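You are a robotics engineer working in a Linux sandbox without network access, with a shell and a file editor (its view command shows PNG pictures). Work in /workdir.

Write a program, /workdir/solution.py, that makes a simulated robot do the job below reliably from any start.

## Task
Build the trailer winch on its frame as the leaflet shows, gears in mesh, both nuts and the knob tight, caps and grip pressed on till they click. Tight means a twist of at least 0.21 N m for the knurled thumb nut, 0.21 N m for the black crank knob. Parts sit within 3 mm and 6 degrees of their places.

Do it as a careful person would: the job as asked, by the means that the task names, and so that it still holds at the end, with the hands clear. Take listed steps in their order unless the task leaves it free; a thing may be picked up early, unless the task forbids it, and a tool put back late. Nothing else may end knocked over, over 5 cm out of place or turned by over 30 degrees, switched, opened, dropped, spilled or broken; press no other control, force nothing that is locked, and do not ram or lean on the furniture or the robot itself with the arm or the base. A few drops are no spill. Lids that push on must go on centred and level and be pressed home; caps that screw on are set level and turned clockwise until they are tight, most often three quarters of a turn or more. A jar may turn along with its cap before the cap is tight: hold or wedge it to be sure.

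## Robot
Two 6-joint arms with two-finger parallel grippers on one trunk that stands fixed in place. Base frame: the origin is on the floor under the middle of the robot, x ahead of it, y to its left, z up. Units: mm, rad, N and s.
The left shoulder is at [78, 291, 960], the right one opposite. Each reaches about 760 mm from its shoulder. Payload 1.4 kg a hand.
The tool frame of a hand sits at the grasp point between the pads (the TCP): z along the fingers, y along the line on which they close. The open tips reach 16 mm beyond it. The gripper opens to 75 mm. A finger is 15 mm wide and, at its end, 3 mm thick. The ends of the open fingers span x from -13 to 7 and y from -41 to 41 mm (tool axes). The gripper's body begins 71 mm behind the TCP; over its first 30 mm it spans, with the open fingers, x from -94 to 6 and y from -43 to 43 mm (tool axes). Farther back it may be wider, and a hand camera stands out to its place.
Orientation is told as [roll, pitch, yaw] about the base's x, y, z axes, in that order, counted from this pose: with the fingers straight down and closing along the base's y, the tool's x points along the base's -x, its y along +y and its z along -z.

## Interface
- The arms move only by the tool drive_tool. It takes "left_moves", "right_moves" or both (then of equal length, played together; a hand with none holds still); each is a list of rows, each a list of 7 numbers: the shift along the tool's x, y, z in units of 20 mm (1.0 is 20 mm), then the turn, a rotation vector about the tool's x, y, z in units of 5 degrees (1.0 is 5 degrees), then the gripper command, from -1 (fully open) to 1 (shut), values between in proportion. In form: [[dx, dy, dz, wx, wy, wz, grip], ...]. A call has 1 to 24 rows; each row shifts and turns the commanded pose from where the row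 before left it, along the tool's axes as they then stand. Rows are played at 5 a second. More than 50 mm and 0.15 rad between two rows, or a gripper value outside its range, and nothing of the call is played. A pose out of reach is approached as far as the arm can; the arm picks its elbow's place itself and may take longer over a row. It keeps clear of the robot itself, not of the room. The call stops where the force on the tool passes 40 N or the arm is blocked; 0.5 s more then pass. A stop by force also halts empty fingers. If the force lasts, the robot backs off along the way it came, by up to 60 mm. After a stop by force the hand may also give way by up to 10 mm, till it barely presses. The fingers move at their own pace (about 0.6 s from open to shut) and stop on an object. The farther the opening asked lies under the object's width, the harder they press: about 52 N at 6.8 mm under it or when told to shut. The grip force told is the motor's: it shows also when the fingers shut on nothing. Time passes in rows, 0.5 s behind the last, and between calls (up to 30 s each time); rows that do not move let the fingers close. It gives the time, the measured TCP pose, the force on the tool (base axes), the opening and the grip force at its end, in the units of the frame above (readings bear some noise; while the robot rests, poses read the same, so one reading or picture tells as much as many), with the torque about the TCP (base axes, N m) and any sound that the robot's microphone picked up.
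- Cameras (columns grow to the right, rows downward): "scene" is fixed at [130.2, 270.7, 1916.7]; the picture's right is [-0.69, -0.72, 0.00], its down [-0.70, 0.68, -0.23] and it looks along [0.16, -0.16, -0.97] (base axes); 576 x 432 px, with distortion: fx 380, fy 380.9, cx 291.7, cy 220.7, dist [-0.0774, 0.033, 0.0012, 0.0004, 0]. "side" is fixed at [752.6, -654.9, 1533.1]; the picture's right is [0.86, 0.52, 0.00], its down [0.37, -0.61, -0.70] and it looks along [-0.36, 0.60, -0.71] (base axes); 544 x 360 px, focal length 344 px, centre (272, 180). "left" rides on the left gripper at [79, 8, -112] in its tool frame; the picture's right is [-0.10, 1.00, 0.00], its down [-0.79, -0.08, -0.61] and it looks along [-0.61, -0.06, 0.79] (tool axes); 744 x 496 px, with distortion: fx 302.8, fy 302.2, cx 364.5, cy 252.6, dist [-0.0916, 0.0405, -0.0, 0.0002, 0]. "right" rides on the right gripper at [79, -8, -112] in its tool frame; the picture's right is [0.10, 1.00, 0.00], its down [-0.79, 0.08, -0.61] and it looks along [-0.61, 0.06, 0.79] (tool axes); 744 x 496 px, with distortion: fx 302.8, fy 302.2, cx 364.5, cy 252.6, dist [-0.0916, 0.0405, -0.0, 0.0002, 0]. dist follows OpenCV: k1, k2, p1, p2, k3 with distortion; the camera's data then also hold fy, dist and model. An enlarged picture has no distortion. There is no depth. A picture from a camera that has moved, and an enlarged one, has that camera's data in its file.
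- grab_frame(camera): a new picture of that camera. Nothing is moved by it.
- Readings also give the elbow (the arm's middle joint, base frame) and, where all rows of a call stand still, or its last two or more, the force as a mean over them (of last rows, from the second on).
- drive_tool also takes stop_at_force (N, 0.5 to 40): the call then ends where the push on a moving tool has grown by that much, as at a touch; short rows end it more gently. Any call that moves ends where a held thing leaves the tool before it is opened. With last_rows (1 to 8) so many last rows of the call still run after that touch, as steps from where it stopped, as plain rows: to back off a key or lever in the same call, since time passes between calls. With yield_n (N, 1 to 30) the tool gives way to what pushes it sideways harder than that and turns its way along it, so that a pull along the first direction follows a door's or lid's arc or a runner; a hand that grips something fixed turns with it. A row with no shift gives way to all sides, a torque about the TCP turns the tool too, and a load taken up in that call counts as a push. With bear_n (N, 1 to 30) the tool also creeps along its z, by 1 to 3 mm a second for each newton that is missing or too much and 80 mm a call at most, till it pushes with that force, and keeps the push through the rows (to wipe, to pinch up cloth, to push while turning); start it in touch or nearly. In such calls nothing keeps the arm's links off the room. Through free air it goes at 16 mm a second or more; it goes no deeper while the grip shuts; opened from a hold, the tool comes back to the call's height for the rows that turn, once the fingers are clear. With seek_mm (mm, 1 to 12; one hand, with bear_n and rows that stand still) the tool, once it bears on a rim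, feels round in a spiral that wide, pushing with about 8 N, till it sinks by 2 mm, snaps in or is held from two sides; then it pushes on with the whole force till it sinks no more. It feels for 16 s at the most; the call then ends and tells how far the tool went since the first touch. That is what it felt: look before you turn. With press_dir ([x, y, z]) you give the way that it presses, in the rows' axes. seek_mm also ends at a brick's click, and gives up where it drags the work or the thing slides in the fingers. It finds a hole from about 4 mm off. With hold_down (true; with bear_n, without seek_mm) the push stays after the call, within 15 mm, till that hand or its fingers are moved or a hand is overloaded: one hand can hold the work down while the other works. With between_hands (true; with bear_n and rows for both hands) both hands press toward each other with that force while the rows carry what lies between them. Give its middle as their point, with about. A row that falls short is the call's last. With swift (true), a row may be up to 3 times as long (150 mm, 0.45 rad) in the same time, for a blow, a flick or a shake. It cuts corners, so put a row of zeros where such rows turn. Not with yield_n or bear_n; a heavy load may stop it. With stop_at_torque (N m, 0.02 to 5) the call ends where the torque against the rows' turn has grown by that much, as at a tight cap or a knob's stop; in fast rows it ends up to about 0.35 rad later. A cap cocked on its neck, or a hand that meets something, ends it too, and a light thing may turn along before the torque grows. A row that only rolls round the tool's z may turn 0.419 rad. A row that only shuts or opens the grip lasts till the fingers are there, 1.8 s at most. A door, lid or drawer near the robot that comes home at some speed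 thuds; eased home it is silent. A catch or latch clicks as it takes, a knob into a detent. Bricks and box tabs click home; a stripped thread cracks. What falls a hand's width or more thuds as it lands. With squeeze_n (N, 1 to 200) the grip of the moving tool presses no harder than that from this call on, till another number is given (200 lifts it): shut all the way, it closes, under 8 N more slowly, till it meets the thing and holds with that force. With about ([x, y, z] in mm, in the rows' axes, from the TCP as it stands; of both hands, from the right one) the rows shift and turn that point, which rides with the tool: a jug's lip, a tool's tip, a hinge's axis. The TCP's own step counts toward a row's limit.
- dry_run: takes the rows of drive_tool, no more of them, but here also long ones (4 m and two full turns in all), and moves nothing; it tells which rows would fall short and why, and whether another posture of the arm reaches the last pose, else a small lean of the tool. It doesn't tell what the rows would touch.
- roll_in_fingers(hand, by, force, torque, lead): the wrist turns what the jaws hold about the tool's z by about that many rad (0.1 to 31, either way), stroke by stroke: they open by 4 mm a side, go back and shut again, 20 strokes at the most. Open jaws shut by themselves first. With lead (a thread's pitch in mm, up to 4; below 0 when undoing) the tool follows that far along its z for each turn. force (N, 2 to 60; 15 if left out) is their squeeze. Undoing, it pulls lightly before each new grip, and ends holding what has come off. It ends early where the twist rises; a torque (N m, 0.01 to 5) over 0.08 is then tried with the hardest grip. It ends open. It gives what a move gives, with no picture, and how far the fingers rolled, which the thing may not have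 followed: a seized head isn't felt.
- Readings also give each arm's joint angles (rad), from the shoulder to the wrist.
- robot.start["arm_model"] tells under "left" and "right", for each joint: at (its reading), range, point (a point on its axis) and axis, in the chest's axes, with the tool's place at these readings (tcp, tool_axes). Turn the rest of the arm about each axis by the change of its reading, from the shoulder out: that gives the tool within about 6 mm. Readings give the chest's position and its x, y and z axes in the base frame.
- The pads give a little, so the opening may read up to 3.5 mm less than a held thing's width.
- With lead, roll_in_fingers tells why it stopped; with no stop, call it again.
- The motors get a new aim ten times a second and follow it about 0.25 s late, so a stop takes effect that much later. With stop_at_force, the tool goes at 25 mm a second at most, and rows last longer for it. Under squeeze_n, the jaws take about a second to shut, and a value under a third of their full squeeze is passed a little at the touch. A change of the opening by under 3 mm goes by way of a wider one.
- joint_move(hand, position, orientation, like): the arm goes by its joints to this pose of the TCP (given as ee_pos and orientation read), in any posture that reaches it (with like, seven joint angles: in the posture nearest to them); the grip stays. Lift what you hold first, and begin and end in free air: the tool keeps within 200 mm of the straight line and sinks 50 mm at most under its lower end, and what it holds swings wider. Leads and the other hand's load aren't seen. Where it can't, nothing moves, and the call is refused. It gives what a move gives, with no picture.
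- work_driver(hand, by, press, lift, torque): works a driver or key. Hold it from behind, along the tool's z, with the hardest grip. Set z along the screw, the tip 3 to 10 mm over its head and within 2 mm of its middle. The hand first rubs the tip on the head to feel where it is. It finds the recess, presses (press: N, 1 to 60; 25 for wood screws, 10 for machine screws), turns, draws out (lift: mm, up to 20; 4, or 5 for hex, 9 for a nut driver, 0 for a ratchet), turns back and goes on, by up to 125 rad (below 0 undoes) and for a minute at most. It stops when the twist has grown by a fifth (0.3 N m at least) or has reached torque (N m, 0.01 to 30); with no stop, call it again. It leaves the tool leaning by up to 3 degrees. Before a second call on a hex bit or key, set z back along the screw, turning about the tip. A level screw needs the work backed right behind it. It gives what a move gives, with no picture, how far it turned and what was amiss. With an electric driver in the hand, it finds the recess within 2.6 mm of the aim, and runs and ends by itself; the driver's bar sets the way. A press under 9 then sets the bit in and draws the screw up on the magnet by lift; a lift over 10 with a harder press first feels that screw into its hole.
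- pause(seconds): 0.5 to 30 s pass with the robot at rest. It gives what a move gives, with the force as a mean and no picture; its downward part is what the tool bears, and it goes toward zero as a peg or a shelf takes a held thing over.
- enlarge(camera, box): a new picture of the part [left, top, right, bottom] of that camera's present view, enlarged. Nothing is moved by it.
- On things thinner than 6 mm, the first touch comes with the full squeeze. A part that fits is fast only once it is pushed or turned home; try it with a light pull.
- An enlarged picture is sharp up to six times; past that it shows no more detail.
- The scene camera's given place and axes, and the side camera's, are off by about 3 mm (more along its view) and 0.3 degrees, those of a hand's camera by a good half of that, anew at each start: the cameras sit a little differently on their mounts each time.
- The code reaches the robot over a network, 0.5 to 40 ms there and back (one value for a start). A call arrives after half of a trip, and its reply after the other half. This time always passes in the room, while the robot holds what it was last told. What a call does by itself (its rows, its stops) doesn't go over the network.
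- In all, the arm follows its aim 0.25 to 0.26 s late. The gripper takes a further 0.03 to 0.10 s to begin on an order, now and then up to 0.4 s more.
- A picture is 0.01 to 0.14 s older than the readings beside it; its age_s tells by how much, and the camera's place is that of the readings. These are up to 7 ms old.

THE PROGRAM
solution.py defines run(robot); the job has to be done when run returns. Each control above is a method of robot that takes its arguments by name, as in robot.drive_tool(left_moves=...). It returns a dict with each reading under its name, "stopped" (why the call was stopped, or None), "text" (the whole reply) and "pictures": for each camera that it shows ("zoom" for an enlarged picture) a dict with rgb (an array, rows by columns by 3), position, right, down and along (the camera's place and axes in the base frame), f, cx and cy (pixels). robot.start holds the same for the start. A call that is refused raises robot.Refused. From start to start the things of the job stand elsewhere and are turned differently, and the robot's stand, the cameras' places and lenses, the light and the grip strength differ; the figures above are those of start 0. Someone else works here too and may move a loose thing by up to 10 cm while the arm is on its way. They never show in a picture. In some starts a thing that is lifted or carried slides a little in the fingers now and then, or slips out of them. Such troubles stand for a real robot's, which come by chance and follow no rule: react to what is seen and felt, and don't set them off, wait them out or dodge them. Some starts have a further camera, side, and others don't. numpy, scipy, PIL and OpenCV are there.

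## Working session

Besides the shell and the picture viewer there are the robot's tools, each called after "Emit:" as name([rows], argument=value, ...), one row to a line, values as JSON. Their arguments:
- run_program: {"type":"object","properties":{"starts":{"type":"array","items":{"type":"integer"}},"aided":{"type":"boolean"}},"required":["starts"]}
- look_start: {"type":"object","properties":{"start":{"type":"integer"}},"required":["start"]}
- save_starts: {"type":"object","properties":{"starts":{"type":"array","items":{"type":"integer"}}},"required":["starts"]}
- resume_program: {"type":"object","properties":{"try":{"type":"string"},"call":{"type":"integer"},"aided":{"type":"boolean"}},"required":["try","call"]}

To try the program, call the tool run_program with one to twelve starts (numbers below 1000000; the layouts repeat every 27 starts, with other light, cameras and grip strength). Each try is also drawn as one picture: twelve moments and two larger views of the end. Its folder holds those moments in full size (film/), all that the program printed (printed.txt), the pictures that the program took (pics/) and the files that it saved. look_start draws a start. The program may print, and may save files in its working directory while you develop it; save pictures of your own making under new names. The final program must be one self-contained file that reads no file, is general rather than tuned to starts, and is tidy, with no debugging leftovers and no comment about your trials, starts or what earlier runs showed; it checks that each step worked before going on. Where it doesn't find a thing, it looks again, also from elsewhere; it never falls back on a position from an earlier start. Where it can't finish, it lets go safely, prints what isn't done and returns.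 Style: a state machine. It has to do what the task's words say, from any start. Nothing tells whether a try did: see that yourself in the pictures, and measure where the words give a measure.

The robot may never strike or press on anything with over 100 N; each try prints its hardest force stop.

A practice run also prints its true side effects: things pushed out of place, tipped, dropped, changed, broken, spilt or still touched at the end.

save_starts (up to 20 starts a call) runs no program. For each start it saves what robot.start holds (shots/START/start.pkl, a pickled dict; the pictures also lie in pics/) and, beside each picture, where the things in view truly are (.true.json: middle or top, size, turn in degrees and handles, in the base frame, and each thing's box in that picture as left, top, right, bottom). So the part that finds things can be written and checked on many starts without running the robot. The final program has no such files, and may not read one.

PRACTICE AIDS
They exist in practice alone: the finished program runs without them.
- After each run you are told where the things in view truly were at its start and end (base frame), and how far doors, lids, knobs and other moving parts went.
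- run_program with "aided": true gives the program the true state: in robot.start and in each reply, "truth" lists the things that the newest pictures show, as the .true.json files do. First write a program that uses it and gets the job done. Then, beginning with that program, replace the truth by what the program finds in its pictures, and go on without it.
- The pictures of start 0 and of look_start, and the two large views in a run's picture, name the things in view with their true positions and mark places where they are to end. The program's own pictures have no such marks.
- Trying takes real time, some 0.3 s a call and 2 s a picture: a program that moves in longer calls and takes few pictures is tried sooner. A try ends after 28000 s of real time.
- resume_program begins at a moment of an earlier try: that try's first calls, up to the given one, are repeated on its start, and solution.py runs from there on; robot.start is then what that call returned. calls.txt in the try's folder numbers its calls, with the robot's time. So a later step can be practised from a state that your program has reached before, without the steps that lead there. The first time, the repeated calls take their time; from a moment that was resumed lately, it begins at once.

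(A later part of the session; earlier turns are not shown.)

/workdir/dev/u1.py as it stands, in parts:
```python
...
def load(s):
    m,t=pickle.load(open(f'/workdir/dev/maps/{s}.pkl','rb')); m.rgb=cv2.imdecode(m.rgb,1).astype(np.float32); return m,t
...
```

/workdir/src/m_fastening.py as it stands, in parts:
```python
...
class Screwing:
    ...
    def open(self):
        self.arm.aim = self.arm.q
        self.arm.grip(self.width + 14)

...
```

```bash
cd /workdir && cat src/h_scene.py src/k_steps.py; cat dev/u1.py dev/mk_maps.py dev/w1.py dev/drv.py
```

```text
from g_arm import *

# ------------------------------------------------------------------- scene

FOOT_HEIGHTS = {"frame": FRAME_HEIGHT, "plate": 14.0, "washer": 19.0, "shaft": 4.0}
PAIRS = ("washer", "nut", "tube")
FINEST = 4.5    # pixels to a mm; finer pictures show more than the shapes know of
ENOUGH = 0.2    # the support from which a thing counts as seen


def spins_of(kind):
    """Turns about a thing's axis, of which one is near to whichever it has."""
    period = PERIODS.get(kind, DEG)
    yaws = np.linspace(0, period, int(period / (12 * DEG)) + 1, endpoint=False)
    return [pose(axes=rz(yaw)) for yaw in wrap(yaws, period)]


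def rests_of(thing):
    """All poses in which a loose thing may rest where it is."""
    heading = bearing(thing.pose[:, 2] if thing.fallen and not thing.upended else thing.pose[:, 0])
    for axes in (np.eye(3), *FALLS[thing.kind]):
        on_side = abs(axes[2, 2]) < 0.9
        yaws = np.arange(0, 360, 15 if thing.shape.size < 50 else 180) * DEG - bearing(axes[:, 2]) if on_side else [0]
        spins = [np.eye(4)] if on_side and thing.kind in ("crank", "pawl") else spins_of(thing.kind)
        for yaw, spin in itertools.product(yaws, spins):
            yield upright(*thing.middle[:2], thing.floor, heading + yaw) @ resting(thing.kind, axes @ spin[:3, :3])


def corners_of(thing):
    return apply(thing.pose, list(itertools.product(*thing.shape.bounds.T)))


def sight_floor(view, points):
    """A pivot on the line of sight to these points, and the errors that one picture leaves there."""
    centre = points.mean(0)
    sight = centre - view.camera[:3, 3]
    across = unit(np.cross(view.camera[:3, 1], sight))
    pivot = pose(centre, np.c_[across, np.cross(unit(sight), across), unit(sight)])
    size = np.sqrt(np.mean(norm(points - centre) ** 2))
    error = np.hypot(0.12, 0.25 * norm(sight) / view.focal[0])
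    return pivot, spread(1, 1, 0.7 * norm(sight) / size, 1.5 / size, 1.5 / size, 1 / size) * error ** 2


class Scene:
    """What is known of the bench and the arms, and the looking that keeps it true."""

    def __init__(self, robot):
        self.robot = robot
        self.tracker = Tracker()
        self.arms = [Arm(robot, hand, self.tracker) for hand in SIDES]
        self.arms[1].partner, self.arms[0].partner = self.arms
        self.things = []
        self.leaflet = self.corners = None

    def all(self, *kinds):
        return [thing for thing in self.things if thing.kind in kinds]

    def one(self, kind):
        return self.all(kind)[0]

    def add(self, thing, doubt):
        self.things.append(thing)
        self.tracker.enter(thing, doubt)

    def obstacles(self, *left_out):
        fixed = [self.leaflet, Thing("trunk", np.eye(4))]
        return [thing for thing in self.things + fixed if thing and thing not in left_out]

    def screens(self):
        """All that may hide something from a camera."""
        return self.things + [piece for arm in self.arms for piece in arm.gripper()]

    # -- the camera overhead

    def overhead(self):
        whole = View(self.robot.grab_frame(camera="scene")["pictures"]["scene"])
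        ground = np.mgrid[200:841:20, -560:801:20, 740:801:60].reshape(3, -1).T
        at = whole.pixels(ground)
        at, size = at[whole.inside(at, 0)], whole.size // 4
        low, tiles = np.floor(at.min(0)), []
        for cell in np.unique((at - low) // (size - 4), axis=0):
            corner = np.clip(low + cell * (size - 4) - 2, 0, whole.size - size)
            tiles.append(self.enlarge("scene", np.r_[corner, corner + size]))
        return overhead_map(whole, tiles)

    def enlarge(self, camera, box):
        reply = self.robot.enlarge(camera=camera, box=[int(edge) for edge in box])
        return View(reply["pictures"]["zoom"])

    def lacking(self, kind):
        return 1 + (kind in PAIRS) - len(self.all(kind))

    def floor_for(self, kind):
        return self.corners + UP * FOOT_HEIGHTS.get(kind, 0)

    def survey(self, sought):
        """Finds all that is not built in; of the sought kind, it keeps only what it sees."""
        view = self.overhead()
        self.corners, self.leaflet = find_bench(view)
        loose = [t for t in self.things if t.kind != "frame" and (not t.carrier or t.carrier in self.all("block"))]
        free = beside(view, [t for t in (*self.things, self.leaflet) if t not in loose])
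        self.things = [t for t in self.things if t not in loose or t.kind != sought]
        for kind in MARKS:
            known = [thing for thing in self.all(kind) if thing in loose]
            wanted = self.lacking(kind) + len(known)
            if not wanted or kind == sought and kind in FALLS:
                continue
            for new in likeliest(find(view, kind, free, self.floor_for(kind)), wanted):
                cover(view, free, new)
                if known and (not self.lacking(kind) or min(norm(old.at - new.at) for old in known) < 10):
                    self.renew(known, new)
                else:
                    self.add(new, standing_doubt(new, 1.5))
        if self.lacking("frame"):
            raise Lost("the frame is not in sight")
        for _ in range(self.lacking(sought)):
            self.seek(view, sought)
        self.add_holders()

    def renew(self, known, new):
        """Moves the nearest of the known things to where the new one was found."""
        thing = min(known, key=lambda old: norm(old.at - new.at))
        known.remove(thing)
        thing.local, thing.doubtful = new.local, thing.doubtful or norm(thing.at - new.at) > 6
        self.tracker.enter(thing, standing_doubt(thing, 1.5))

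    def seek(self, view, kind):
        """Looks on a map for a thing of that kind: on the bench, on the frame, or fallen over."""
        frame = self.one("frame")
        holders = [] if kind in FALLS else self.all("stand", "rack")
        bench = beside(view, [t for t in (*self.things, self.leaflet) if t not in holders])
        deck = beside(view, [t for t in self.things if t is not frame])
        for mark in view.pixels(apply(frame.pose, [(*at, 0) for at in (BEARING, *SCREWS)])):
            cv2.circle(deck, np.rint(mark).astype(int), 7, 0, -1)
        found = (find(view, kind, bench, self.floor_for(kind))
                 + find(view, kind, deck, apply(frame.pose, np.c_[rounded(250, 114), np.zeros(4)]))
                 + find_fallen(view, kind, bench & cv2.erode(mask_of(view, self.corners), None, iterations=8)))
        for thing in likeliest(found, 1):
            thing.doubtful = True
            self.add(thing, standing_doubt(thing, 2.0))

    def add_holders(self):
        """Adds what follows from the things found: the holders, and the shaft in its block."""
        washers = [washer.at for washer in self.all("washer") if not washer.carrier]
        if self.lacking("stand") and len(washers) == 2:
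            stand = Thing("stand", upright(*np.mean(washers, 0)[:2], BENCH_Z, bearing(np.subtract(*washers))))
            self.add(stand, standing_doubt(stand, 1.5))
        if self.lacking("rack") and self.all("plate"):
            rack = Thing("rack", raised(self.one("plate").pose, -FOOT_HEIGHTS["plate"]))
            self.add(rack, standing_doubt(rack, 2.0))
        if self.lacking("shaft") and self.all("block"):
            shaft = Thing("shaft", pose(UP * FOOT_HEIGHTS["shaft"]), self.one("block"), doubtful=True)
            self.add(shaft, spread(0.4, 0.4, 0.3, 0.01, 0.01, 0.01))

    # -- the cameras on the hands

    def picture(self, arm, points=None):
        """A hand's picture, enlarged round these points; and its camera's pose on the eye."""
        view, lens = None, arm.lens
        arm.rest()
        arm.partner.rest()
        if points is not None:
            at = lens.lens(apply(inv(arm.eye.pose @ arm.mount), points)).clip(0, lens.size)
            half = lens.size * np.clip(((np.ptp(at, axis=0) + 16) / lens.size).max(), 1 / 6, 1) / 2
            middle = np.clip((at.min(0) + at.max(0)) / 2, half, lens.size - half)
            if half[0] < 0.35 * lens.size[0]:
                view = self.enlarge(arm.hand, np.r_[middle - half, middle + half])
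        view = view or View(self.robot.grab_frame(camera=arm.hand)["pictures"][arm.hand])
        arm.observe(view.camera @ inv(arm.mount))
        view.eye, view.mount = arm.eye, arm.mount
        if points is not None:
            view.shrink(FINEST * norm(np.mean(points, 0) - self.aimed(view).camera[:3, 3]) / view.focal[0])
        view.screens = [t for t in self.screens() if t.kind != "palm" or norm(t.at - arm.at) > 1]
        return self.aimed(view)

    @staticmethod
    def aimed(view):
        view.camera = view.eye.pose @ view.mount
        return view

    def match(self, view, things, extra=None):
        """Fits the things, as one body, to the picture. Gives the support and what to accept."""
        points, ways, _ = self.aimed(view).edges_of(things, view.screens)
        if len(points) < 12:
            return 0.0, None
        pivot, floor = sight_floor(view, points)
        slopes = np.mean([self.tracker.slopes(thing, view.eye, pivot) for thing in things], 0)
        doubt = self.tracker.expect(slopes) + floor * len(things)
        if extra is not None:
            carry = adjoint(inv(pivot) @ things[0].pose)
            doubt = doubt + carry @ extra @ carry.T
        fit = align(view, points, ways, pivot, doubt, search(view, points, ways, pivot, doubt))
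        oddness = fit.step @ np.linalg.solve(doubt, fit.step)
        note("   fit", [t.kind for t in things][:2], len(points), "sup %.2f odd %.1f" % (fit.support, oddness),
             fit.step * (1, 1, 1, 57.3, 57.3, 57.3), "wide" if extra is not None else "")
        return fit.support - 0.002 * oddness * max(1, 120 / len(points)), (slopes, fit.step, doubt, fit.spread)

    def sight(self, view, thing, extra=None):
        """Updates on the thing if it shows; `extra` is how far it may have moved unnoticed."""
        support, finding = self.match(view, [thing])
        if extra is not None:
            wider, other = self.match(view, [thing], extra)
            if wider > max(ENOUGH, 1.12 * support + 0.02):
                self.tracker.loosen(thing, extra)
                self.tracker.accept(*other)
                self.tracker.loosen(thing, extra / 16)
                support, finding = self.match(view, [thing])
        if support > ENOUGH:
            self.tracker.accept(*finding)
        return support

    def find_among(self, view, thing, poses):
        """Moves the thing's model to that one of these poses which fits the picture best."""
        def support(place):
            self.tracker.hand_over(thing, thing.carrier, place)
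            return self.match(view, [thing])[0]

        self.tracker.hand_over(thing, thing.carrier, max(poses, key=support))

    def find_turn(self, view, thing):
        """Finds how the thing is turned about its axis."""
        if thing.kind in PERIODS:
            spins = spins_of(thing.kind)
            self.tracker.loosen(thing, spread(0, 0, 0, 0, 0, PERIODS[thing.kind] / len(spins) / 3))
            self.find_among(view, thing, thing.pose @ spins)

    def find_rest(self, arm, thing):
        """Finds which way up and which way round a loose thing lies."""
        view = self.picture(arm, thing.middle + np.vstack([np.eye(3), -np.eye(3)]) * (thing.shape.size / 2 + 10))

        def evidence(place):
            thing.local = place
            self.tracker.enter(thing, standing_doubt(thing, 2.5) + spread(0, 0, 0, 0, 0, 2 / thing.shape.size))
            return max(self.match(view, [thing])[0] - ENOUGH, 0) * len(view.edges_of([thing], view.screens)[0])

        places = [thing.pose, *rests_of(thing)]
        with quiet(): table = [(round(evidence(p)), round(lean_of(p) / DEG), round(bearing(p[:, 2]) / DEG)) for p in places]  # DEV
        note("  RESTS", thing.kind, sorted({t[1:]: t for t in sorted(table)}.values())[:-6:-1], "first", table[0])  # DEV
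        places = [places[np.argmax([t[0] for t in table])]]  # DEV
        evidence(max(places, key=evidence))

    def look_at(self, arm, thing, extra=None, any_turn=False):
        view = self.picture(arm, corners_of(thing))
        if any_turn:
            self.find_turn(view, thing)
        support = self.sight(view, thing, extra)
        show(self.aimed(view), [thing])  # DEV
        return support > ENOUGH

    def look_around(self, arm, together=False):
        """Takes the arm's bearings from all that stands in its wide view."""
        view = self.picture(arm)
        standing = [t for t in self.things if t.carrier is None and t.kind not in ("rack", "shaft")]
        if together:
            support, finding = self.match(view, standing)
            if support > 0.5 * ENOUGH:
                self.tracker.accept(*finding)
        owner = self.aimed(view).edges_of(standing, view.screens)[2]
        counts = np.bincount(owner, minlength=len(standing))
        supports = {standing[i]: self.sight(view, standing[i]) for i in np.argsort(-counts) if counts[i] > 30}
        show(self.aimed(view), standing)  # DEV
        return supports

    def look_at_fingers(self, arm):
        """Learns how the camera sits on its hand."""
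        fingers = arm.gripper()[:2]
        edges = [(apply(f.pose, f.shape.rims[:, 0]), f.shape.rims[:, 1] @ f.pose[:3, :3].T) for f in fingers]
        points, ways = (np.vstack(part) for part in zip(*edges))
        view = self.picture(arm, points)
        pivot, floor = sight_floor(view, points)
        slopes = self.tracker.slopes(arm, arm.eye, pivot)
        doubt = self.tracker.expect(slopes) + floor
        fit = align(view, points, ways, pivot, doubt, search(view, points, ways, pivot, doubt))
        note("fingers", arm.hand, fit.support, fit.step)
        if fit.support > ENOUGH:
            self.tracker.accept(slopes, fit.step, doubt, fit.spread)
from j_plans import *


# ------------------------------------------------------------- the leaflet

@dataclass(frozen=True)
class Step:
    kind: str
    guide: str          # the thing whose pin or hole it goes on
    at: tuple           # that pin's place on the guide
    seat: float         # the height of the part's foot on the guide when it is home
    mouth: float        # and where it first meets the pin
    fix: str = ""       # how it is made fast
    drop_cost: float = 0.02
    ledges: tuple = ()  # further heights at which it may catch

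    @property
    def depth(self):
        return self.mouth - self.seat

    @property
    def gates(self):
        """The heights over the seat at which the part has to be in line, from the top down."""
        return sorted((height - self.seat for height in (self.mouth, *self.ledges)), reverse=True)


STEPS = (
    Step("washer", "frame", AXLE, 0, 83.5),
    Step("drum", "frame", AXLE, 1.5, 83.5, drop_cost=0.2),
    Step("cheek", "frame", AXLE, 53.5, 83.5),
    Step("washer", "frame", AXLE, 65.5, 83.5),
    Step("shaft", "frame", BEARING, -15.4, 0, drop_cost=1),
    Step("ring", "shaft", (0, 0), 26, 130, drop_cost=0.05, ledges=(110,)),
    Step("pawl", "frame", PAWL_POST, 12, 29.6, drop_cost=0.2),
    Step("yellow cap", "frame", PAWL_POST, 22, 29.6, "press", 1),
    Step("tube", "frame", LEFT_STUD, 0, 84.7),
    Step("tube", "frame", RIGHT_STUD, 0, 84.7),
    Step("plate", "frame", (0, 0), 70, 84.7, drop_cost=0.5, ledges=(114.6,)),
    Step("bush", "shaft", (0, 0), 85.7, 130, drop_cost=0.1, ledges=(110,)),
    Step("nut", "frame", LEFT_STUD, 74, 84.7, "screw", 0.3),
    Step("nut", "frame", RIGHT_STUD, 74, 84.7, "screw", 0.3),
    Step("blue cap", "frame", AXLE, 74, 83.5, "press", 0.3),
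    Step("crank", "shaft", (0, 0), 110, 130, drop_cost=0.5),
    Step("knob", "shaft", (0, 0), 120, 130, "screw", 0.3),
    Step("grip", "crank", CRANK_PIN, 10, 50, "press", 1),
)
PAWL_YAW = 1.5 * DEG    # its tip just clears the ring's teeth


@dataclass(frozen=True)
class Lever:
    """A part that swings on its pin, and has to end in a given turn on the frame."""
    kind: str
    yaw: float
    slack: float
    hold: Hold


# The levers, under the part by which each is swung.
LEVERS = {"pawl": Lever("pawl", PAWL_YAW, 4.5 * DEG, HOLDS["pawl"][1]),
          "grip": Lever("crank", 0.0, 1.5 * DEG, HOLDS["grip"][0])}


def seat_of(scene, step, yaw=0.0):
    return scene.one(step.guide).pose @ upright(*step.at, step.seat, yaw)


def meshing_yaw(scene):
    """A turn of the shaft on the frame at which its teeth fall between the drum's."""
    drum = yaw_of(inv(scene.one("frame").pose) @ scene.one("drum").pose)
    return wrap(-4 * drum, 36 * DEG)


def seat_yaws(scene, step):
    """The turns on its guide in which the part may sit, and what speaks against each."""
    if step.kind == "shaft":
        yaws = meshing_yaw(scene) + np.arange(0, 360, 36) * DEG
        return yaws, 3 * np.abs(wrap(yaws, 60 * DEG))
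    if step.kind == "crank":
        shaft = yaw_of(inv(scene.one("frame").pose) @ scene.one("shaft").pose)
        return [wrap(shaft, 60 * DEG) - shaft], 0.0
    fixed = {"pawl": [PAWL_YAW], "plate": [0.0], "ring": np.arange(0, 360, 60) * DEG}
    return fixed.get(step.kind, np.arange(0, 360, 15) * DEG), 0.0


def nearest_seat(scene, step, place):
    """The turn of the seat that suits a part which is about to come down in that pose."""
    yaws, costs = seat_yaws(scene, step)
    return yaws[np.argmin(costs + 4 * np.abs(wrap(np.subtract(yaws, yaw_of(inv(seat_of(scene, step)) @ place)))))]


def plan_step(scene, step, thing, shunned=(), in_place=False):
    if thing.fallen and thing.kind not in RODS:
        return plan_righting(scene, thing, seat_of(scene, step), shunned)
    yaws, costs = ([nearest_seat(scene, step, thing.pose)], 0.0) if in_place else seat_yaws(scene, step)
    return plan_move(scene, thing, step, [seat_of(scene, step, yaw) for yaw in yaws], costs, shunned)
from rp import *
import e_survey,h_scene,sys,time
from hook import NAMES
def load(s):
    m,t=pickle.load(open(f'/workdir/dev/maps/{s}.pkl','rb')); m.rgb=cv2.imdecode(m.rgb,1).astype(np.float32); return m,t
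def who(p,T):
    g=min(T,key=lambda g:norm(p[:2]-g['centre'][:2])); return g['name'] if norm(p[:2]-g['centre'][:2])<22 else '?'
ALL=sorted(int(f.split('/')[-1][:-4]) for f in glob.glob('/workdir/dev/maps/*.pkl'))
def centre(t): return apply(t.pose,({'pawl':-13,'crank':56}.get(t.kind,0),0,0))
if __name__=='__main__':
  out={}
  for s in [int(a) for a in sys.argv[1:]] or ALL:
    m,T=load(s); sc=Scene.__new__(Scene); sc.tracker=Tracker(); sc.things=[]; sc.overhead=lambda:m
    real=e_survey.find; L={}
    def f(view,kind,free,foot):
        F=real(view,kind,free,foot); L[kind]=sorted([(a,who(centre(t),T),t) for a,t in F],key=lambda x:-x[0]); return F
    h_scene.find=f; t0=time.time(); sc.survey('frame')
    row=''
    for k,F in L.items():
        n=1+(k in PAIRS); bad=k in NAMES and any(NAMES[k] not in x[1] for x in F[:n])
        a,b=F[n-1][0] if len(F)>=n else 0,F[n][0] if len(F)>n else 0
        if bad or a<.27 or b>.6*a: row+=' %s%s %.2f/%.2f'%('!!' if bad else '',k[:4],a,b)
    print(s,'%.0fs'%(time.time()-t0),row.replace('0.','.'),flush=True)
from q1 import *
import glob,os,pickle
for d in sorted(glob.glob('/workdir/runs/02[3-6]_start*')):
    n=os.path.basename(d); s=int(n.split('start')[1])
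    if os.path.exists(f'maps/{s}.pkl'): continue
    try:
        r=Run(n); c=surveys(r)[0]; m=omap(r,c)
        tr=r.call(c)[2].get('truth')
        print(n,c,None if tr is None else len(tr))
        if tr:
            m.rgb=cv2.imencode('.png',np.clip(m.rgb,0,255).astype(np.uint8))[1]
            pickle.dump((m,tr),open(f'maps/{s}.pkl','wb'))
    except Exception as e: print(n,'ERR',e)
from rp import *
def pics(name):
    J=sorted((f for f in glob.glob(f'/workdir/runs/{name}/pics/*.json') if 'true' not in f and '/000_' not in f),key=lambda f:int(f.split('/')[-1].split('_')[0])); return J
def pic(f):
    d=json.load(open(f)); d['rgb']=np.array(Image.open(f[:-4]+'png').convert('RGB')); return d
def maps(name):
    J=pics(name)
    for i,f in enumerate(J):
        if 'scene' in f:
            w=View(pic(f)); T=[]
            for g in J[i+1:]:
                if 'zoom' not in g or norm(np.array(json.load(open(g))['position'])-w.camera[:3,3])>5: break
                T.append(View(pic(g)))
            yield overhead_map(w,T)
if __name__=='__main__':
    import e_survey; e_survey.note=print
    m=next(maps('041_start1044')); c,l=find_bench(m); print(c.round(),l.at)
    F=find(m,'frame',beside(m,[l]),c+UP*24); print([(round(a,2),t.at.round(),round(m.backing(t),2),round(m.colour_match(t),2)) for a,t in F])
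    L=np.log(cv2.blur(m.rgb,(3,3))+8)[9,9]; print(np.r_[L[:2]-L[1:],L.mean()]-m.tones[9,9])
    t=F[0][1]; print(np.percentile(m.sample(m.pixels(apply(t.pose,t.shape.patches[0][1])),m.tones),[10,50,90],axis=0))
    cv2.imwrite('../view/l002.png',cv2.resize(m.rgb[...,::-1].clip(0,255).astype(np.uint8),None,fx=.6,fy=.6,interpolation=3))
import sys; sys.path.insert(0,'/workdir/dev')
import hook,traceback
from n_main import *
SUB={}
SKIP=('ring','yellow cap','bush','nut','blue cap','cheek','washer','knob')
def run(robot):
    robot=hook.attach(robot)
    real=Builder.give_up
    def give_up(b):
        if b.todo and b.step.kind in SKIP and len(b.todo)>1 and not any(a.held for a in b.scene.arms):
            note('SKIPPED',b.step.kind); print('skipped',b.step.kind,b.mishaps[-1])
            if b.fitting: b.done.append(b.thing)
            b.todo.pop(0); b.fitting=None; b.mishaps=[]; b.tried=[]; return b.recover
        return real(b)
    Builder.give_up=give_up
    try:
        st=hook.restore()
        if st is None:
            b=Builder(robot); name='survey'
            if hook.start_number() in SUB: b.todo=[STEPS[i] for i in SUB[hook.start_number()]]
        else: b,name=st
        b.run(getattr(b,name))
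    except Exception: note(traceback.format_exc()); print(traceback.format_exc()[-300:])
    finally: robot.save()
```

```bash
cd /workdir && ls runs/041_start1042 | head -20; sed -n 1195,1215p runs/041_start1042/calls.txt | cut -c1-260; cat runs/041_start1042/printed.txt | tail -22; cat dev/hook.py | head -120
```

```text
calls.txt
film
film.png
pics
printed.txt
solution.py
1195 1935.5 s enlarge
1196 1937.1 s joint_move
1197 1939.8 s drive_tool
1198 1942.6 s drive_tool
1199 1945.3 s drive_tool
1200 1948.0 s drive_tool
1201 1950.7 s drive_tool
1202 1951.6 s drive_tool
1203 1952.5 s drive_tool
1204 1953.4 s drive_tool
1205 1955.3 s drive_tool
1206 1956.3 s pause
1207 1956.4 s enlarge
1208 1957.6 s enlarge
1209 1959.1 s drive_tool
1210 1960.0 s drive_tool
1211 1960.9 s drive_tool
1212 1962.6 s drive_tool
1213 1968.4 s drive_tool
1214 1969.1 s drive_tool
1215 1970.7 s drive_tool
The tube is in place.
The tube is in place.
The plate is in place.
The bush is in place.
The nut resists with 0.58 N m.
The nut is in place.
The nut resists with 0.53 N m.
The nut is in place.
The blue cap is in place.
The crank is in place.
Setback: the knob does not go on.
Setback: the knob does not go on.
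Setback: the knob does not go on.
Setback: the knob does not go on.
Setback: the knob does not go on.
Setback: the knob does not go on.
Setback: the knob does not go on.
The knob resists with 0.54 N m.
The knob is in place.
The crank stands 1 degrees off the frame's line.
The grip is in place.
The winch is built.
"""Development harness: call log, notes with sim time, overlays."""
import sys,os,pickle,time,json,glob,importlib
sys.path[:0]=['/workdir/src','/workdir/dev']
import numpy as np,cv2
np.set_printoptions(precision=2,suppress=True,linewidth=200)
class Log:
    def __init__(s,robot): s.r=robot; s.log=[]; s.start=robot.start; s.Refused=robot.Refused; s.time=robot.start['time_s']; s.truth=robot.start.get('truth'); s.count=0
    def __getattr__(s,n):
        if n.startswith('__'): raise AttributeError(n)
        def f(**k):
            if s.time>CAP: raise TimeoutError('sim cap')
            r=getattr(s.r,n)(**k); s.count+=1; s.log.append((n,k,{a:b for a,b in r.items() if a!='pictures'})); s.time=r.get('time_s',s.time)
            if r.get('truth'): s.truth=r['truth']
            odd=[l for l in r['text'].split('\n') if n not in('enlarge','grab_frame') and l and not l.startswith(('left_','right_','time_s','chest','left joints allow','right joints allow'))]
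            odd=[l for l in odd if 'stops so far' not in l and 'every row is in reach' not in l]
            if odd: note('  REPLY',*odd)
            return r
        return f
    def save(s): pickle.dump(s.log,open('log.pkl','wb'))
R=None; F=None; CAP=3600
def note(*a):
    global F
    if a_geometry.QUIET: return
    if F is None: F=open('notes.txt','w')
    print(f'[{R.count} {R.time:.0f}]' if R else '',*a,file=F,flush=True)
import a_geometry; a_geometry.note=note
def attach(robot):
    global R; R=Log(robot); return R
def show(view,things,tag=''):
    from util import draw
    os.makedirs('ov',exist_ok=True)
    if R and R.truth and len(things)<6:
        for t in things:
            G=[g for g in R.truth if NAMES.get(t.kind,'#') in g['name']]
            if G:
                o={'pawl':-13,'crank':56}.get(t.kind,0); c=a_geometry.apply(t.pose,(o,0,t.shape.height/2)); g=min(G,key=lambda g:np.linalg.norm(c-g['centre']))
                from c_parts import PERIODS
                note('     TRUTH',t.kind,'err',c-g['centre'],'yaw %.1f'%(np.degrees(a_geometry.wrap(a_geometry.yaw_of(t.pose)-np.radians(g['yaw']),PERIODS[t.kind])) if t.kind in PERIODS else 0),g['centre'],g['foot_top_z'],'lean %.1f'%np.degrees(a_geometry.lean_of(t.pose)))
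    with open('obs.pkl','ab') as f: pickle.dump((R.count,view.camera,[(t.kind,t.pose,type(t.carrier).__name__) for t in things],[(t.kind,t.pose) for t in getattr(view,'screens',()) if t not in things]),f)
    cv2.imwrite(f'ov/{R.count if R else 0:04d}_{things[0].kind.replace(" ","")}{tag}.jpg',draw(view,things,getattr(view,'screens',())),[1,90])
a_geometry.show=show
class P(pickle.Pickler):
    def persistent_id(s,o): return 'robot' if isinstance(o,Log) else None
class U(pickle.Unpickler):
    def persistent_load(s,i): return R
def last_reading():
    for n,k,r in reversed(R.log):
        if 'left_ee_pos' in r: return r
    return R.start
def checkpoint(obj,label=''):
    os.makedirs('ck',exist_ok=True); r=last_reading(); name=f'ck/{R.count:04d}'
    with open(name+'.pkl','wb') as f: P(f).dump(obj)
    json.dump([R.count,R.time,r['left_ee_pos']+r['right_ee_pos']],open(name+'.json','w')); note('CHECKPOINT',label); R.save()
def start_number(): return int(os.getcwd().split('start')[-1].split('_')[0])
def restore():
    if R.start['time_s']<1: return None
    best=[]
    for f in glob.glob(f'/workdir/runs/*_start{start_number()}/ck/*.json')+glob.glob(f'/workdir/runs/*_start{start_number()}_*/ck/*.json'):
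        c,t,p=json.load(open(f)); best.append((round(abs(t-R.start['time_s'])+np.abs(np.array(p)-(R.start['left_ee_pos']+R.start['right_ee_pos'])).sum(),1),f,c))
    d,f,R.count=min(best); note('RESTORED',f,d)
    return U(open(f[:-4]+'pkl','rb')).load()
def load(f): return U(open(f,'rb')).load()
a_geometry.checkpoint=checkpoint
NAMES={'washer':'washer','drum':'strap drum','cheek':'cheek','shaft':'pinion','ring':'ratchet','pawl':'red pawl','tube':'tube','plate':'side plate','bush':'bush','crank':'winch crank','nut':'thumb nut','knob':'knob','yellow cap':'yellow'}
```

```bash
cd /workdir && cat src/g_arm.py
```

```text
from f_tracker import *

# -------------------------------------------------------------------- arms
# The six joints: swing, shoulder, elbow, wrist pitch, wrist yaw, roll.

SIDES = {"left": 1, "right": -1}
LINKS = np.array([264.0, 252.24, 74.0])
ELBOW_KINK = 0.24017
WRIST_TO_TCP = np.array([44.0, 0.0, 166.3])
JOINT_AXES = np.array([(0, 0, 1), (0, 1, 0), (0, 1, 0), (0, 1, 0), (-1, 0, 0), (0, 0, 1)], float)
JOINT_LOW = np.array([-2.0, -0.9, 0.5, -1.49, -1.49, -2.015])
JOINT_HIGH = np.array([2.0, 2.015, 2.7, 1.49, 1.49, 2.015])
EASY_ELBOW = 0.66
# Each link's mass in kg, and where it lies from the link's joint.
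MASSES = ((1.2, (0, 0, 132)), (1.0, (0, 0, 126)), (0.45, (0, 0, 37)), (0.4, (0, 0, 20)),
          (0.6, (0, 0, 80)))
STIFFNESS = np.array([80, 80, 80, 10, 10, 10]) * 1e3    # N mm to a rad
FRICTION = np.array([7, 16, 13, 12, 12, 8]) * 1e-3       # as dead bands
FULL_OPENING = 75.0
SURE_ROWS = 120    # after so many rows the robot's own sum of them may have drifted from ours
NO_FORCE = (0.0, (0, 0, 0))    # an upward force that the tool exerts, and the point where it does
# An arm's errors: joint offsets, bending under weight, shift and lean of its foot, link lengths,
# and what is left at the tool in the present posture.
OFFSETS, BENDING, FOOT, LENGTHS, REST = np.split(np.arange(24), [6, 10, 15, 18])
REST_DOUBT = spread(0.4, 0.4, 0.4, 0.002, 0.002, 0.002)
ARM_DOUBT = block_diag(spread(0.6, 0.8, 1.0, 3.5, 2.8, 3.0) * DEG ** 2,
                       spread(0.3, 2, 3, 6) * 1e-6, spread(20, 12, 7, 0.014, 0.014),
                       spread(1, 1, 1), REST_DOUBT)


def chain(q, links=LINKS):
    """The poses of the six joints and of the tool, from the arm's foot."""
    frames = [pose(axes=rz(q[0]))]
    for shift, axes in (((20, 0, 0), ry(q[1])), ((0, 0, links[0]), ry(q[2] - ELBOW_KINK)),
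                        ((0, 0, links[1]), ry(q[3] + ELBOW_KINK)), ((0, 0, links[2]), rx(-q[4])),
                        (0, rz(q[5])), (WRIST_TO_TCP, None)):
        frames.append(frames[-1] @ pose(shift, axes))
    return np.array(frames)


def joints_for(tool, links=LINKS):
    """The joint angles for a tool pose from the foot; the elbow is overbent if out of reach."""
    wrist = apply(tool, -WRIST_TO_TCP)
    swing = bearing(wrist)
    axes = rz(-swing) @ tool[:3, :3]
    pitch, yaw = np.arctan2(axes[0, 2], axes[2, 2]) % (2 * np.pi), np.arcsin(axes[1, 2].clip(-1, 1))
    roll = bearing((rx(yaw) @ ry(-pitch) @ axes)[:, 0])
    out = np.hypot(*wrist[:2]) - 20 - links[2] * np.sin(pitch)
    up = wrist[2] - links[2] * np.cos(pitch)
    cosine = (out ** 2 + up ** 2 - links[0] ** 2 - links[1] ** 2) / (2 * links[0] * links[1])
    bend = np.arccos(np.clip(cosine, -1, 1))
    shoulder = np.arctan2(out, up) - np.arctan2(np.sin(bend), links[0] / links[1] + np.cos(bend))
    elbow = bend + ELBOW_KINK
    return np.array([swing, shoulder, elbow, pitch - shoulder - elbow, yaw, roll])


def jacobian(frames, point):
    axes = np.einsum("nij,nj->ni", frames[:6, :3, :3], JOINT_AXES)
    return np.hstack([np.cross(axes, point - frames[:6, :3, 3]), axes]).T


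def weight_torques(frames):
    """What the arm's own weight puts on each joint, in N m."""
    axes = np.einsum("nij,nj->ni", frames[:6, :3, :3], JOINT_AXES)
    torques = np.zeros(6)
    for link, (mass, centre) in enumerate(MASSES, 1):
        lever = apply(frames[link], centre) - frames[:6, :3, 3]
        moment = lever[:, 0] * axes[:, 1] - lever[:, 1] * axes[:, 0]
        torques[:link + 1] += 9.81e-3 * mass * moment[:link + 1]
    return torques


def leeway(q):
    """How far the joints are from their limits."""
    return min((q - JOINT_LOW).min(), (JOINT_HIGH - q).min())


def tool_axes(heading, tilt):
    """Fingers that close level and lean from straight down toward the heading."""
    return rz(heading) @ ry(-tilt) @ FINGERS_DOWN


class Stopped(Exception):
    """The arm has run into something."""


class Lost(Exception):
    """A part is not where it was believed to be."""


class Arm:
    def __init__(self, robot, hand, tracker):
        self.robot, self.hand, self.tracker = robot, hand, tracker
        self.side = SIDES[hand]
        self.foot = pose((60, 300 * self.side, 960))
        self.carrier = self.held = self.partner = None
        self.errors = np.zeros(len(ARM_DOUBT))
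        self.errors[[1, *BENDING]] = -0.01, 0.0011, 0.0, 0.008, 0.01
        self.sag = np.zeros(6)
        self.load = self.push = NO_FORCE
        self.opening, self.squeeze = FULL_OPENING, 200
        self.q, self.clicks, self.held_width = None, 0, 0.0
        self.moving, self.rows_played = False, 0
        self.read(robot.start)
        self.command, self.aim = self.reading, self.q
        self.eye = Thing("camera", np.eye(4), self)
        self.lens = View(robot.start["pictures"][hand])
        self.mount = inv(self.reading) @ self.lens.camera
        tracker.enter(self, ARM_DOUBT)
        tracker.enter(self.eye, spread(1.7, 1.7, 1.7, 0.003, 0.003, 0.003))
        tracker.measure(tracker.slopes(self, None, pose(self.at))[:3],
                        self.reading[:3, 3] - self.at, spread(10, 10, 8))

    # -- where it is

    def read(self, reply):
        self.width = reply[f"{self.hand}_grip_width"]
        self.posture = reply[f"{self.hand}_joint angles"]
        self.force = np.array(reply[f"{self.hand}_contact_force"])
        self.torque = np.array(reply[f"{self.hand}_torque"])
        roll, pitch, yaw = reply[f"{self.hand}_orientation"]
        self.observe(pose(reply[f"{self.hand}_ee_pos"], rz(yaw) @ ry(pitch) @ rx(roll) @ FINGERS_DOWN))

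    def observe(self, reading):
        self.reading = reading
        q = joints_for(inv(self.foot) @ reading)
        if self.q is not None:
            kept = np.exp(-norm(q - self.q) / 0.5)
            outward = np.r_[unit(apply(inv(reading), self.foot[:3, 3])), 0, 0, 0]
            stretch = outward * 7 * np.exp(-5 * (min(q[2], self.elbow(self.frames(q)[-1])) - ELBOW_KINK) ** 2)
            self.errors[REST] *= kept
            self.tracker.fade(self.tracker.slots[self][REST], kept,
                              (1 - kept ** 2) * (REST_DOUBT + np.outer(stretch, stretch)))
        self.q, self._slopes = q, None
        self.correct(0)

    def correct(self, step):
        self.errors = self.errors + step
        self.pose = self.frames(self.q)[-1]
        self.at = self.pose[:3, 3]

    def gripper(self, tool=None, width=None):
        tool = self.pose if tool is None else tool
        half = (self.width if width is None else width) / 2
        return [Thing("finger", tool @ pose((0, half, 0))), Thing("thumb", tool @ pose((0, -half, 0))),
                Thing("palm", tool)]

    def slopes(self):
        if self._slopes is None:
            probes = np.sqrt(ARM_DOUBT) * 1e-3
            self._slopes = np.stack([
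                step_of(self.frames(self.q, self.errors + d)[-1] @ inv(self.pose)) / d.max()
                for d in probes], 1)
        return self._slopes

    def true_foot(self, errors):
        return self.foot @ nudge(np.r_[errors[FOOT], 0])

    @staticmethod
    def joint_errors(q, errors):
        return errors[OFFSETS] + np.r_[0, errors[BENDING], 0] * weight_torques(chain(q))

    def frames(self, q, errors=None):
        """Where the joints and the tool truly are when the joints read so."""
        errors = self.errors if errors is None else errors
        frames = self.true_foot(errors) @ chain(q + self.joint_errors(q, errors),
                                                LINKS + errors[LENGTHS])
        frames[-1] = frames[-1] @ nudge(errors[REST])
        return frames

    def elbow(self, tool):
        """How far the elbow is truly bent with the tool there. A stretched arm reads badly."""
        return joints_for(shifted(tool, -self.foot[:3, 3]))[2]

    def solve(self, tool, least_elbow=JOINT_LOW[2]):
        """What the joints read with the tool truly there; None if it is out of reach."""
        q = joints_for(inv(self.true_foot(self.errors)) @ tool @ inv(nudge(self.errors[REST])),
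                       LINKS + self.errors[LENGTHS])
        if leeway(q) < -0.15 or min(q[2], self.elbow(tool)) < least_elbow:
            return None
        q = q - self.joint_errors(q - self.errors[OFFSETS], self.errors)
        return q if leeway(q) > 0.01 else None

    def solve_near(self, tool, least_elbow=JOINT_LOW[2]):
        """The joints for that pose, drawn in toward the foot as far as is needed to reach it."""
        inward = unit((self.foot[:3, 3] - tool[:3, 3]) * (1, 1, 0))
        for distance in np.arange(0, 20) ** 2:
            q = self.solve(shifted(tool, inward * distance), least_elbow)
            if q is not None:
                return q
        return None

    def reach(self, tool, least_elbow=JOINT_LOW[2]):
        q = self.solve_near(tool, least_elbow)
        if q is None:
            raise Stopped("out of reach")
        return q

    # -- how it moves

    @staticmethod
    def give(q, force, point):
        """How far the joints yield when that point of the tool bears this force upward."""
        frames = chain(q)
        return jacobian(frames, apply(frames[-1], point))[2] * force / STIFFNESS

    def command_for(self, q):
        """The pose to command, so that the soft joints rest at these angles under their load."""
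        give = self.give(q, *self.load) + self.give(q, *self.push)
        return self.foot @ chain(np.clip(q - self.sag + give, JOINT_LOW, JOINT_HIGH))[-1]

    @contextlib.contextmanager
    def bearing(self, force, point):
        """Moves made meanwhile press that point of the tool down with this force."""
        self.push = -force, point
        try:
            yield
        finally:
            self.push = NO_FORCE

    def row(self, step=np.zeros(6)):
        return np.r_[step / np.repeat([20, 5 * DEG], 3), 1 - 2 * self.opening / FULL_OPENING].tolist()

    def rows_through(self, poses):
        return [self.row(step_of(inv(a) @ b)) for a, b in itertools.pairwise([self.command, *poses])]

    def commands(self, path):
        """A pose for each of these joint angles, and more between them where the step is long."""
        poses = [self.command]
        for before, q in itertools.pairwise([self.q, *path]):
            start, goal = poses[-1], self.command_for(q)
            step = step_of(inv(start) @ goal)
            bending = abs(q[2] - before[2]) / max(0.05, 0.25 * (min(q[2], before[2]) - ELBOW_KINK))
            count = int(max(norm(step[:3]) / 49, norm(step[3:]) / 0.148, bending)) + 1
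            poses += [between(start, goal, (k + 1) / count) for k in range(count)]
        return poses[1:]

    def allows(self, path):
        """Whether the robot itself finds that way free."""
        few = path[::-(len(path) // 24 + 1)][::-1]
        try:
            reply = self.robot.dry_run(**{f"{self.hand}_moves": self.rows_through(map(self.command_for, few))})
        except self.robot.Refused:
            return False
        return "short" not in reply["text"]

    def take_in(self, reply):
        """Notes what a call tells of both arms, and raises what has gone wrong."""
        stop = reply["stopped"] or "out of reach" * ("out of reach" in reply["text"])
        for arm in (self, self.partner):
            arm.read(reply)
            arm.clicks += "heard" in reply["text"] and "snap" in reply["text"].split("heard")[1]
            if reply["stopped"] or stop and arm is self:
                arm.command, arm.aim, arm.rows_played = arm.reading, arm.q, SURE_ROWS
        for arm in (self, self.partner):
            if arm.held and arm.width < arm.held_width - 5:
                raise Lost(f"the {arm.unload(None).kind} has slipped out")
        if stop:
            raise Stopped(stop)

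    def drive(self, rows, **options):
        reply = self.robot.drive_tool(**{f"{self.hand}_moves": rows}, squeeze_n=self.squeeze, **options)
        self.moving, self.rows_played = True, self.rows_played + len(rows)
        for row in rows:
            self.command = self.command @ nudge(row[:6] * np.repeat([20, 5 * DEG], 3))
        self.take_in(reply)

    def unload(self, carrier):
        """Notes that what the hand held now rests on that carrier."""
        thing, self.held, self.load = self.held, None, NO_FORCE
        self.tracker.hand_over(thing, carrier)
        return thing

    def anchor(self):
        """Makes the commanded pose exactly known again if it is in doubt; in free air only."""
        if self.rows_played >= SURE_ROWS:
            angles = Rotation.from_matrix(self.command[:3, :3] @ FINGERS_DOWN).as_euler("xyz")
            self.rows_played = 0
            with contextlib.suppress(self.robot.Refused):
                self.take_in(self.robot.joint_move(hand=self.hand, position=self.command[:3, 3].tolist(),
                                                   orientation=angles.tolist(), like=self.posture))

    def play(self, path, **options):
        """Commands these joint angles."""
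        rows = self.rows_through(self.commands(path))
        for first in range(0, len(rows), 24):
            self.drive(rows[first:first + 24], **options)
        self.aim = path[-1]

    def rest(self):
        """Waits until the arm stands still."""
        for _ in range(4 * self.moving):
            before = self.reading
            self.take_in(self.robot.pause(seconds=0.5))
            if distance_between(before, self.reading, 150) < 1.5:
                break
        self.moving = False

    def follow(self, path, **options):
        """Goes through these joint angles, each moving joint led by its dead band."""
        led, stuck, sense = [], self.q, np.zeros(6)
        for q in path:
            moving = np.abs(q - stuck) > 1.5e-3
            sense, stuck = np.where(moving, np.sign(q - stuck), sense), np.where(moving, q, stuck)
            led.append(q + 0.8 * FRICTION * sense)
        self.play([*led, led[-1]], **options)
        self.aim = self.q

    def line(self, goal, stride):
        """The joint angles along the tool's straight way to that pose."""
        step = step_of(inv(self.pose) @ goal)
        count = int(max(norm(step[:3]) / stride, norm(step[3:]) / 0.1)) + 1
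        path = [self.solve_near(between(self.pose, goal, (k + 1) / count)) for k in range(count)]
        return [q for q in path if q is not None] or [self.q]

    def slide(self, goal, stride=12.0):
        self.follow(self.line(goal, stride))

    def shiver(self, q, rows=10):
        """A dying shiver, after which friction leaves the joints nearly where they are told."""
        swing = FRICTION * (1, 1, -1, 1, 1, 1)
        self.play([q + swing * (-1) ** (k + 1) * size
                   for k, size in enumerate(np.linspace(1.7, 0.7, rows))] + [q])

    def settle(self, goal, point=(0, 0, 0), above=0.0, within=0.7):
        """Comes to rest in free air where sinking by `above` would bring the point to its goal."""
        q, place = self.reach(goal), apply(goal, point)
        way = jacobian(self.frames(q), place)[:3, 1]
        q[1] += above / way[2]
        for attempt in range(9):
            self.anchor()
            off = apply(self.pose, point) - place
            miss = norm(off - way * off[2] / way[2] if above else off)
            note("  settle", np.round((self.q - q) * 1e3, 1), "miss %.1f dz %.1f" % (miss, off[2] - above), np.round(self.sag * 1e3))
            turn = norm(rotvec(inv(goal) @ self.pose))
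            if max(miss, 0.3 * abs(off[2] - above), 40 * turn) < within * max(1, 0.35 * attempt):
                return
            if miss > 12 and attempt > 1:
                break
            self.shiver(q)
            self.sag = np.clip(0.95 * self.sag + 0.4 * np.clip(self.q - q, -0.015, 0.015), -0.025, 0.025)
        if miss > 2 + within:
            self.sag = np.zeros(6)
            raise Stopped("something is in the hand's way")

    def sink(self, depth, slack=1.0):
        """Lowers the tool by the shoulder alone, which keeps what settle has gained."""
        shoulder, level = np.eye(6)[1], self.at[2] - depth
        q = self.q - shoulder * depth / jacobian(self.frames(self.q), self.at)[2, 1]
        for lead in (0.8, 1.05, 1.3):
            self.play([q + shoulder * FRICTION * lead] * 2)
            note("  sink", round(depth, 1), "left %.1f" % (self.at[2] - level))
            if self.at[2] < level + slack:
                break
        self.aim = self.q

    def grip(self, opening, squeeze=200):
        rows = self.rows_through(self.commands([self.aim]))[-23:]
        self.opening, self.squeeze = np.clip(opening, 0, FULL_OPENING), squeeze
        self.drive(rows + [self.row()])
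```

```bash
cd /workdir && python3 - <<'E'
import re,glob,json,numpy as np
L=[l.split() for l in open('runs/041_start1042/calls.txt') if l[0].isdigit()]
print(L[:3],len(L))
J=sorted((f for f in glob.glob('runs/041_start1042/pics/*.json') if 'true' not in f and '/000_' not in f),key=lambda f:int(f.split('/')[-1].split('_')[0]))
print(len(J),sum(l[3] in('enlarge','grab_frame') for l in L))
P=[l for l in L if l[3] in('enlarge','grab_frame')]
s=''
for l,f in zip(P,J):
    if 1020<int(l[0])<1120 or 1440<int(l[0])<1500:
        d=json.load(open(f)); print(l[0],l[1],f.split('/')[-1],np.round(d['position'],1),round(d['f']))
E
```

```text
[['1', '4.8', 's', 'drive_tool'], ['2', '8.7', 's', 'drive_tool'], ['3', '8.7', 's', 'grab_frame']] 1683
358 358
1022 1715.1 1082_zoom.json [468.1 306.8 953.4] 1744
1023 1716.1 1083_zoom.json [351.2 -12.9 958.9] 1159
1026 1718.6 1086_zoom.json [350.7 -13.4 969.5] 1044
1029 1721.2 1089_zoom.json [467.9 307.  953.8] 1745
1030 1721.9 1090_zoom.json [351.7 -11.8 965.4] 1054
1043 1745.4 1103_zoom.json [467.5 307.3 954.3] 1740
1044 1746.1 1104_zoom.json [350.5 -12.7 959.1] 1172
1047 1748.4 1107_zoom.json [349.4 -13.4 971.2] 1039
1050 1751.0 1110_zoom.json [467.6 307.1 954.6] 1766
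1051 1751.5 1111_zoom.json [350.9 -12.1 967.7] 1043
1058 1760.5 1118_zoom.json [467.5 307.2 954.8] 1740
1059 1761.4 1119_zoom.json [350.5 -12.9 958.3] 1159
1073 1784.2 1133_zoom.json [349.6 -12.8 979.8] 936
1076 1786.9 1137_zoom.json [413.5 309.3 961.9] 1700
1077 1787.6 1138_zoom.json [350.6 -12.5 967.4] 1054
1088 1805.4 1149_zoom.json [413.3 308.8 960.9] 1718
1089 1806.1 1150_zoom.json [350.5 -12.8 959.4] 1165
1093 1809.5 1154_zoom.json [349.7 -12.8 970.2] 1097
1096 1811.8 1157_zoom.json [413.3 308.7 960.7] 1720
1097 1812.3 1158_zoom.json [350.4 -13.1 965.2] 1104
1105 1823.9 1166_zoom.json [413.5 308.7 960. ] 1738
1106 1824.4 1167_zoom.json [350.3 -13.5 959. ] 1172
1109 1826.7 1170_zoom.json [350.2 -12.9 972.2] 1013
1112 1829.0 1173_zoom.json [413.5 308.6 959.9] 1742
1113 1829.5 1174_zoom.json [350.2 -12.9 965.1] 1087
1119 1835.6 1180_zoom.json [413.4 308.6 959.7] 1718
1451 2267.3 1516_zoom.json [341.9 285.1 962.3] 1718
1452 2268.2 1517_zoom.json [346.5 -11.1 956.8] 1148
1455 2270.5 1520_zoom.json [345.5 -12.3 968.6] 1041
1458 2272.8 1523_zoom.json [341.8 285.1 962.2] 1721
1459 2273.6 1524_zoom.json [346.7 -11.5 963.4] 1067
1468 2285.9 1533_zoom.json [341.6 285.  962.1] 1738
1469 2286.8 1534_zoom.json [346.7 -11.5 956.1] 1131
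1472 2289.2 1537_zoom.json [347.2 -13.  968.1] 1016
1475 2291.6 1540_zoom.json [341.5 285.  962.1] 1720
1476 2292.3 1541_zoom.json [347.  -10.3 964. ] 1031
1484 2304.0 1549_zoom.json [341.3 285.  962.4] 1718
1485 2304.7 1550_zoom.json [347.2 -11.6 957. ] 1136
1498 2326.1 1564_zoom.json [346.7 -11.3 974.3] 959
```

```bash
cd /workdir && python3 - <<'E'
import cv2,numpy as np
R='runs/041_start1042/pics/%d_zoom.png'
rows=[]
for a in ([1082,1149,1516,1549],[1083,1150,1517,1550]):
    rows.append(np.hstack([cv2.imread(R%i)[:,150:594] for i in a]))
cv2.imwrite('view/m001.png',np.vstack(rows))
E
grep -h -B3 -A8 "nudged" runs/03[5-9]_*/notes.txt runs/040*/notes.txt 2>/dev/null | grep -c nudged; ls runs | tail -40 | tr '\n' ' '
```

```text
0
029_start6 029_start7 029_start8 030_start0 030_start6 030_start7 030_start9 031_start22 032_start22 033_start22 034_start217 034_start218 034_start219 034_start220 034_start222 034_start225 034_start227 034_start228 034_start235 034_start238 034_start239 034_start242 035_start219 036_start218 037_start218 038_start219 039_start219 040_start219 041_start1026 041_start1031 041_start1033 041_start1034 041_start1036 041_start1039 041_start1040 041_start1041 041_start1042 041_start1043 041_start1044 041_start1046 
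```

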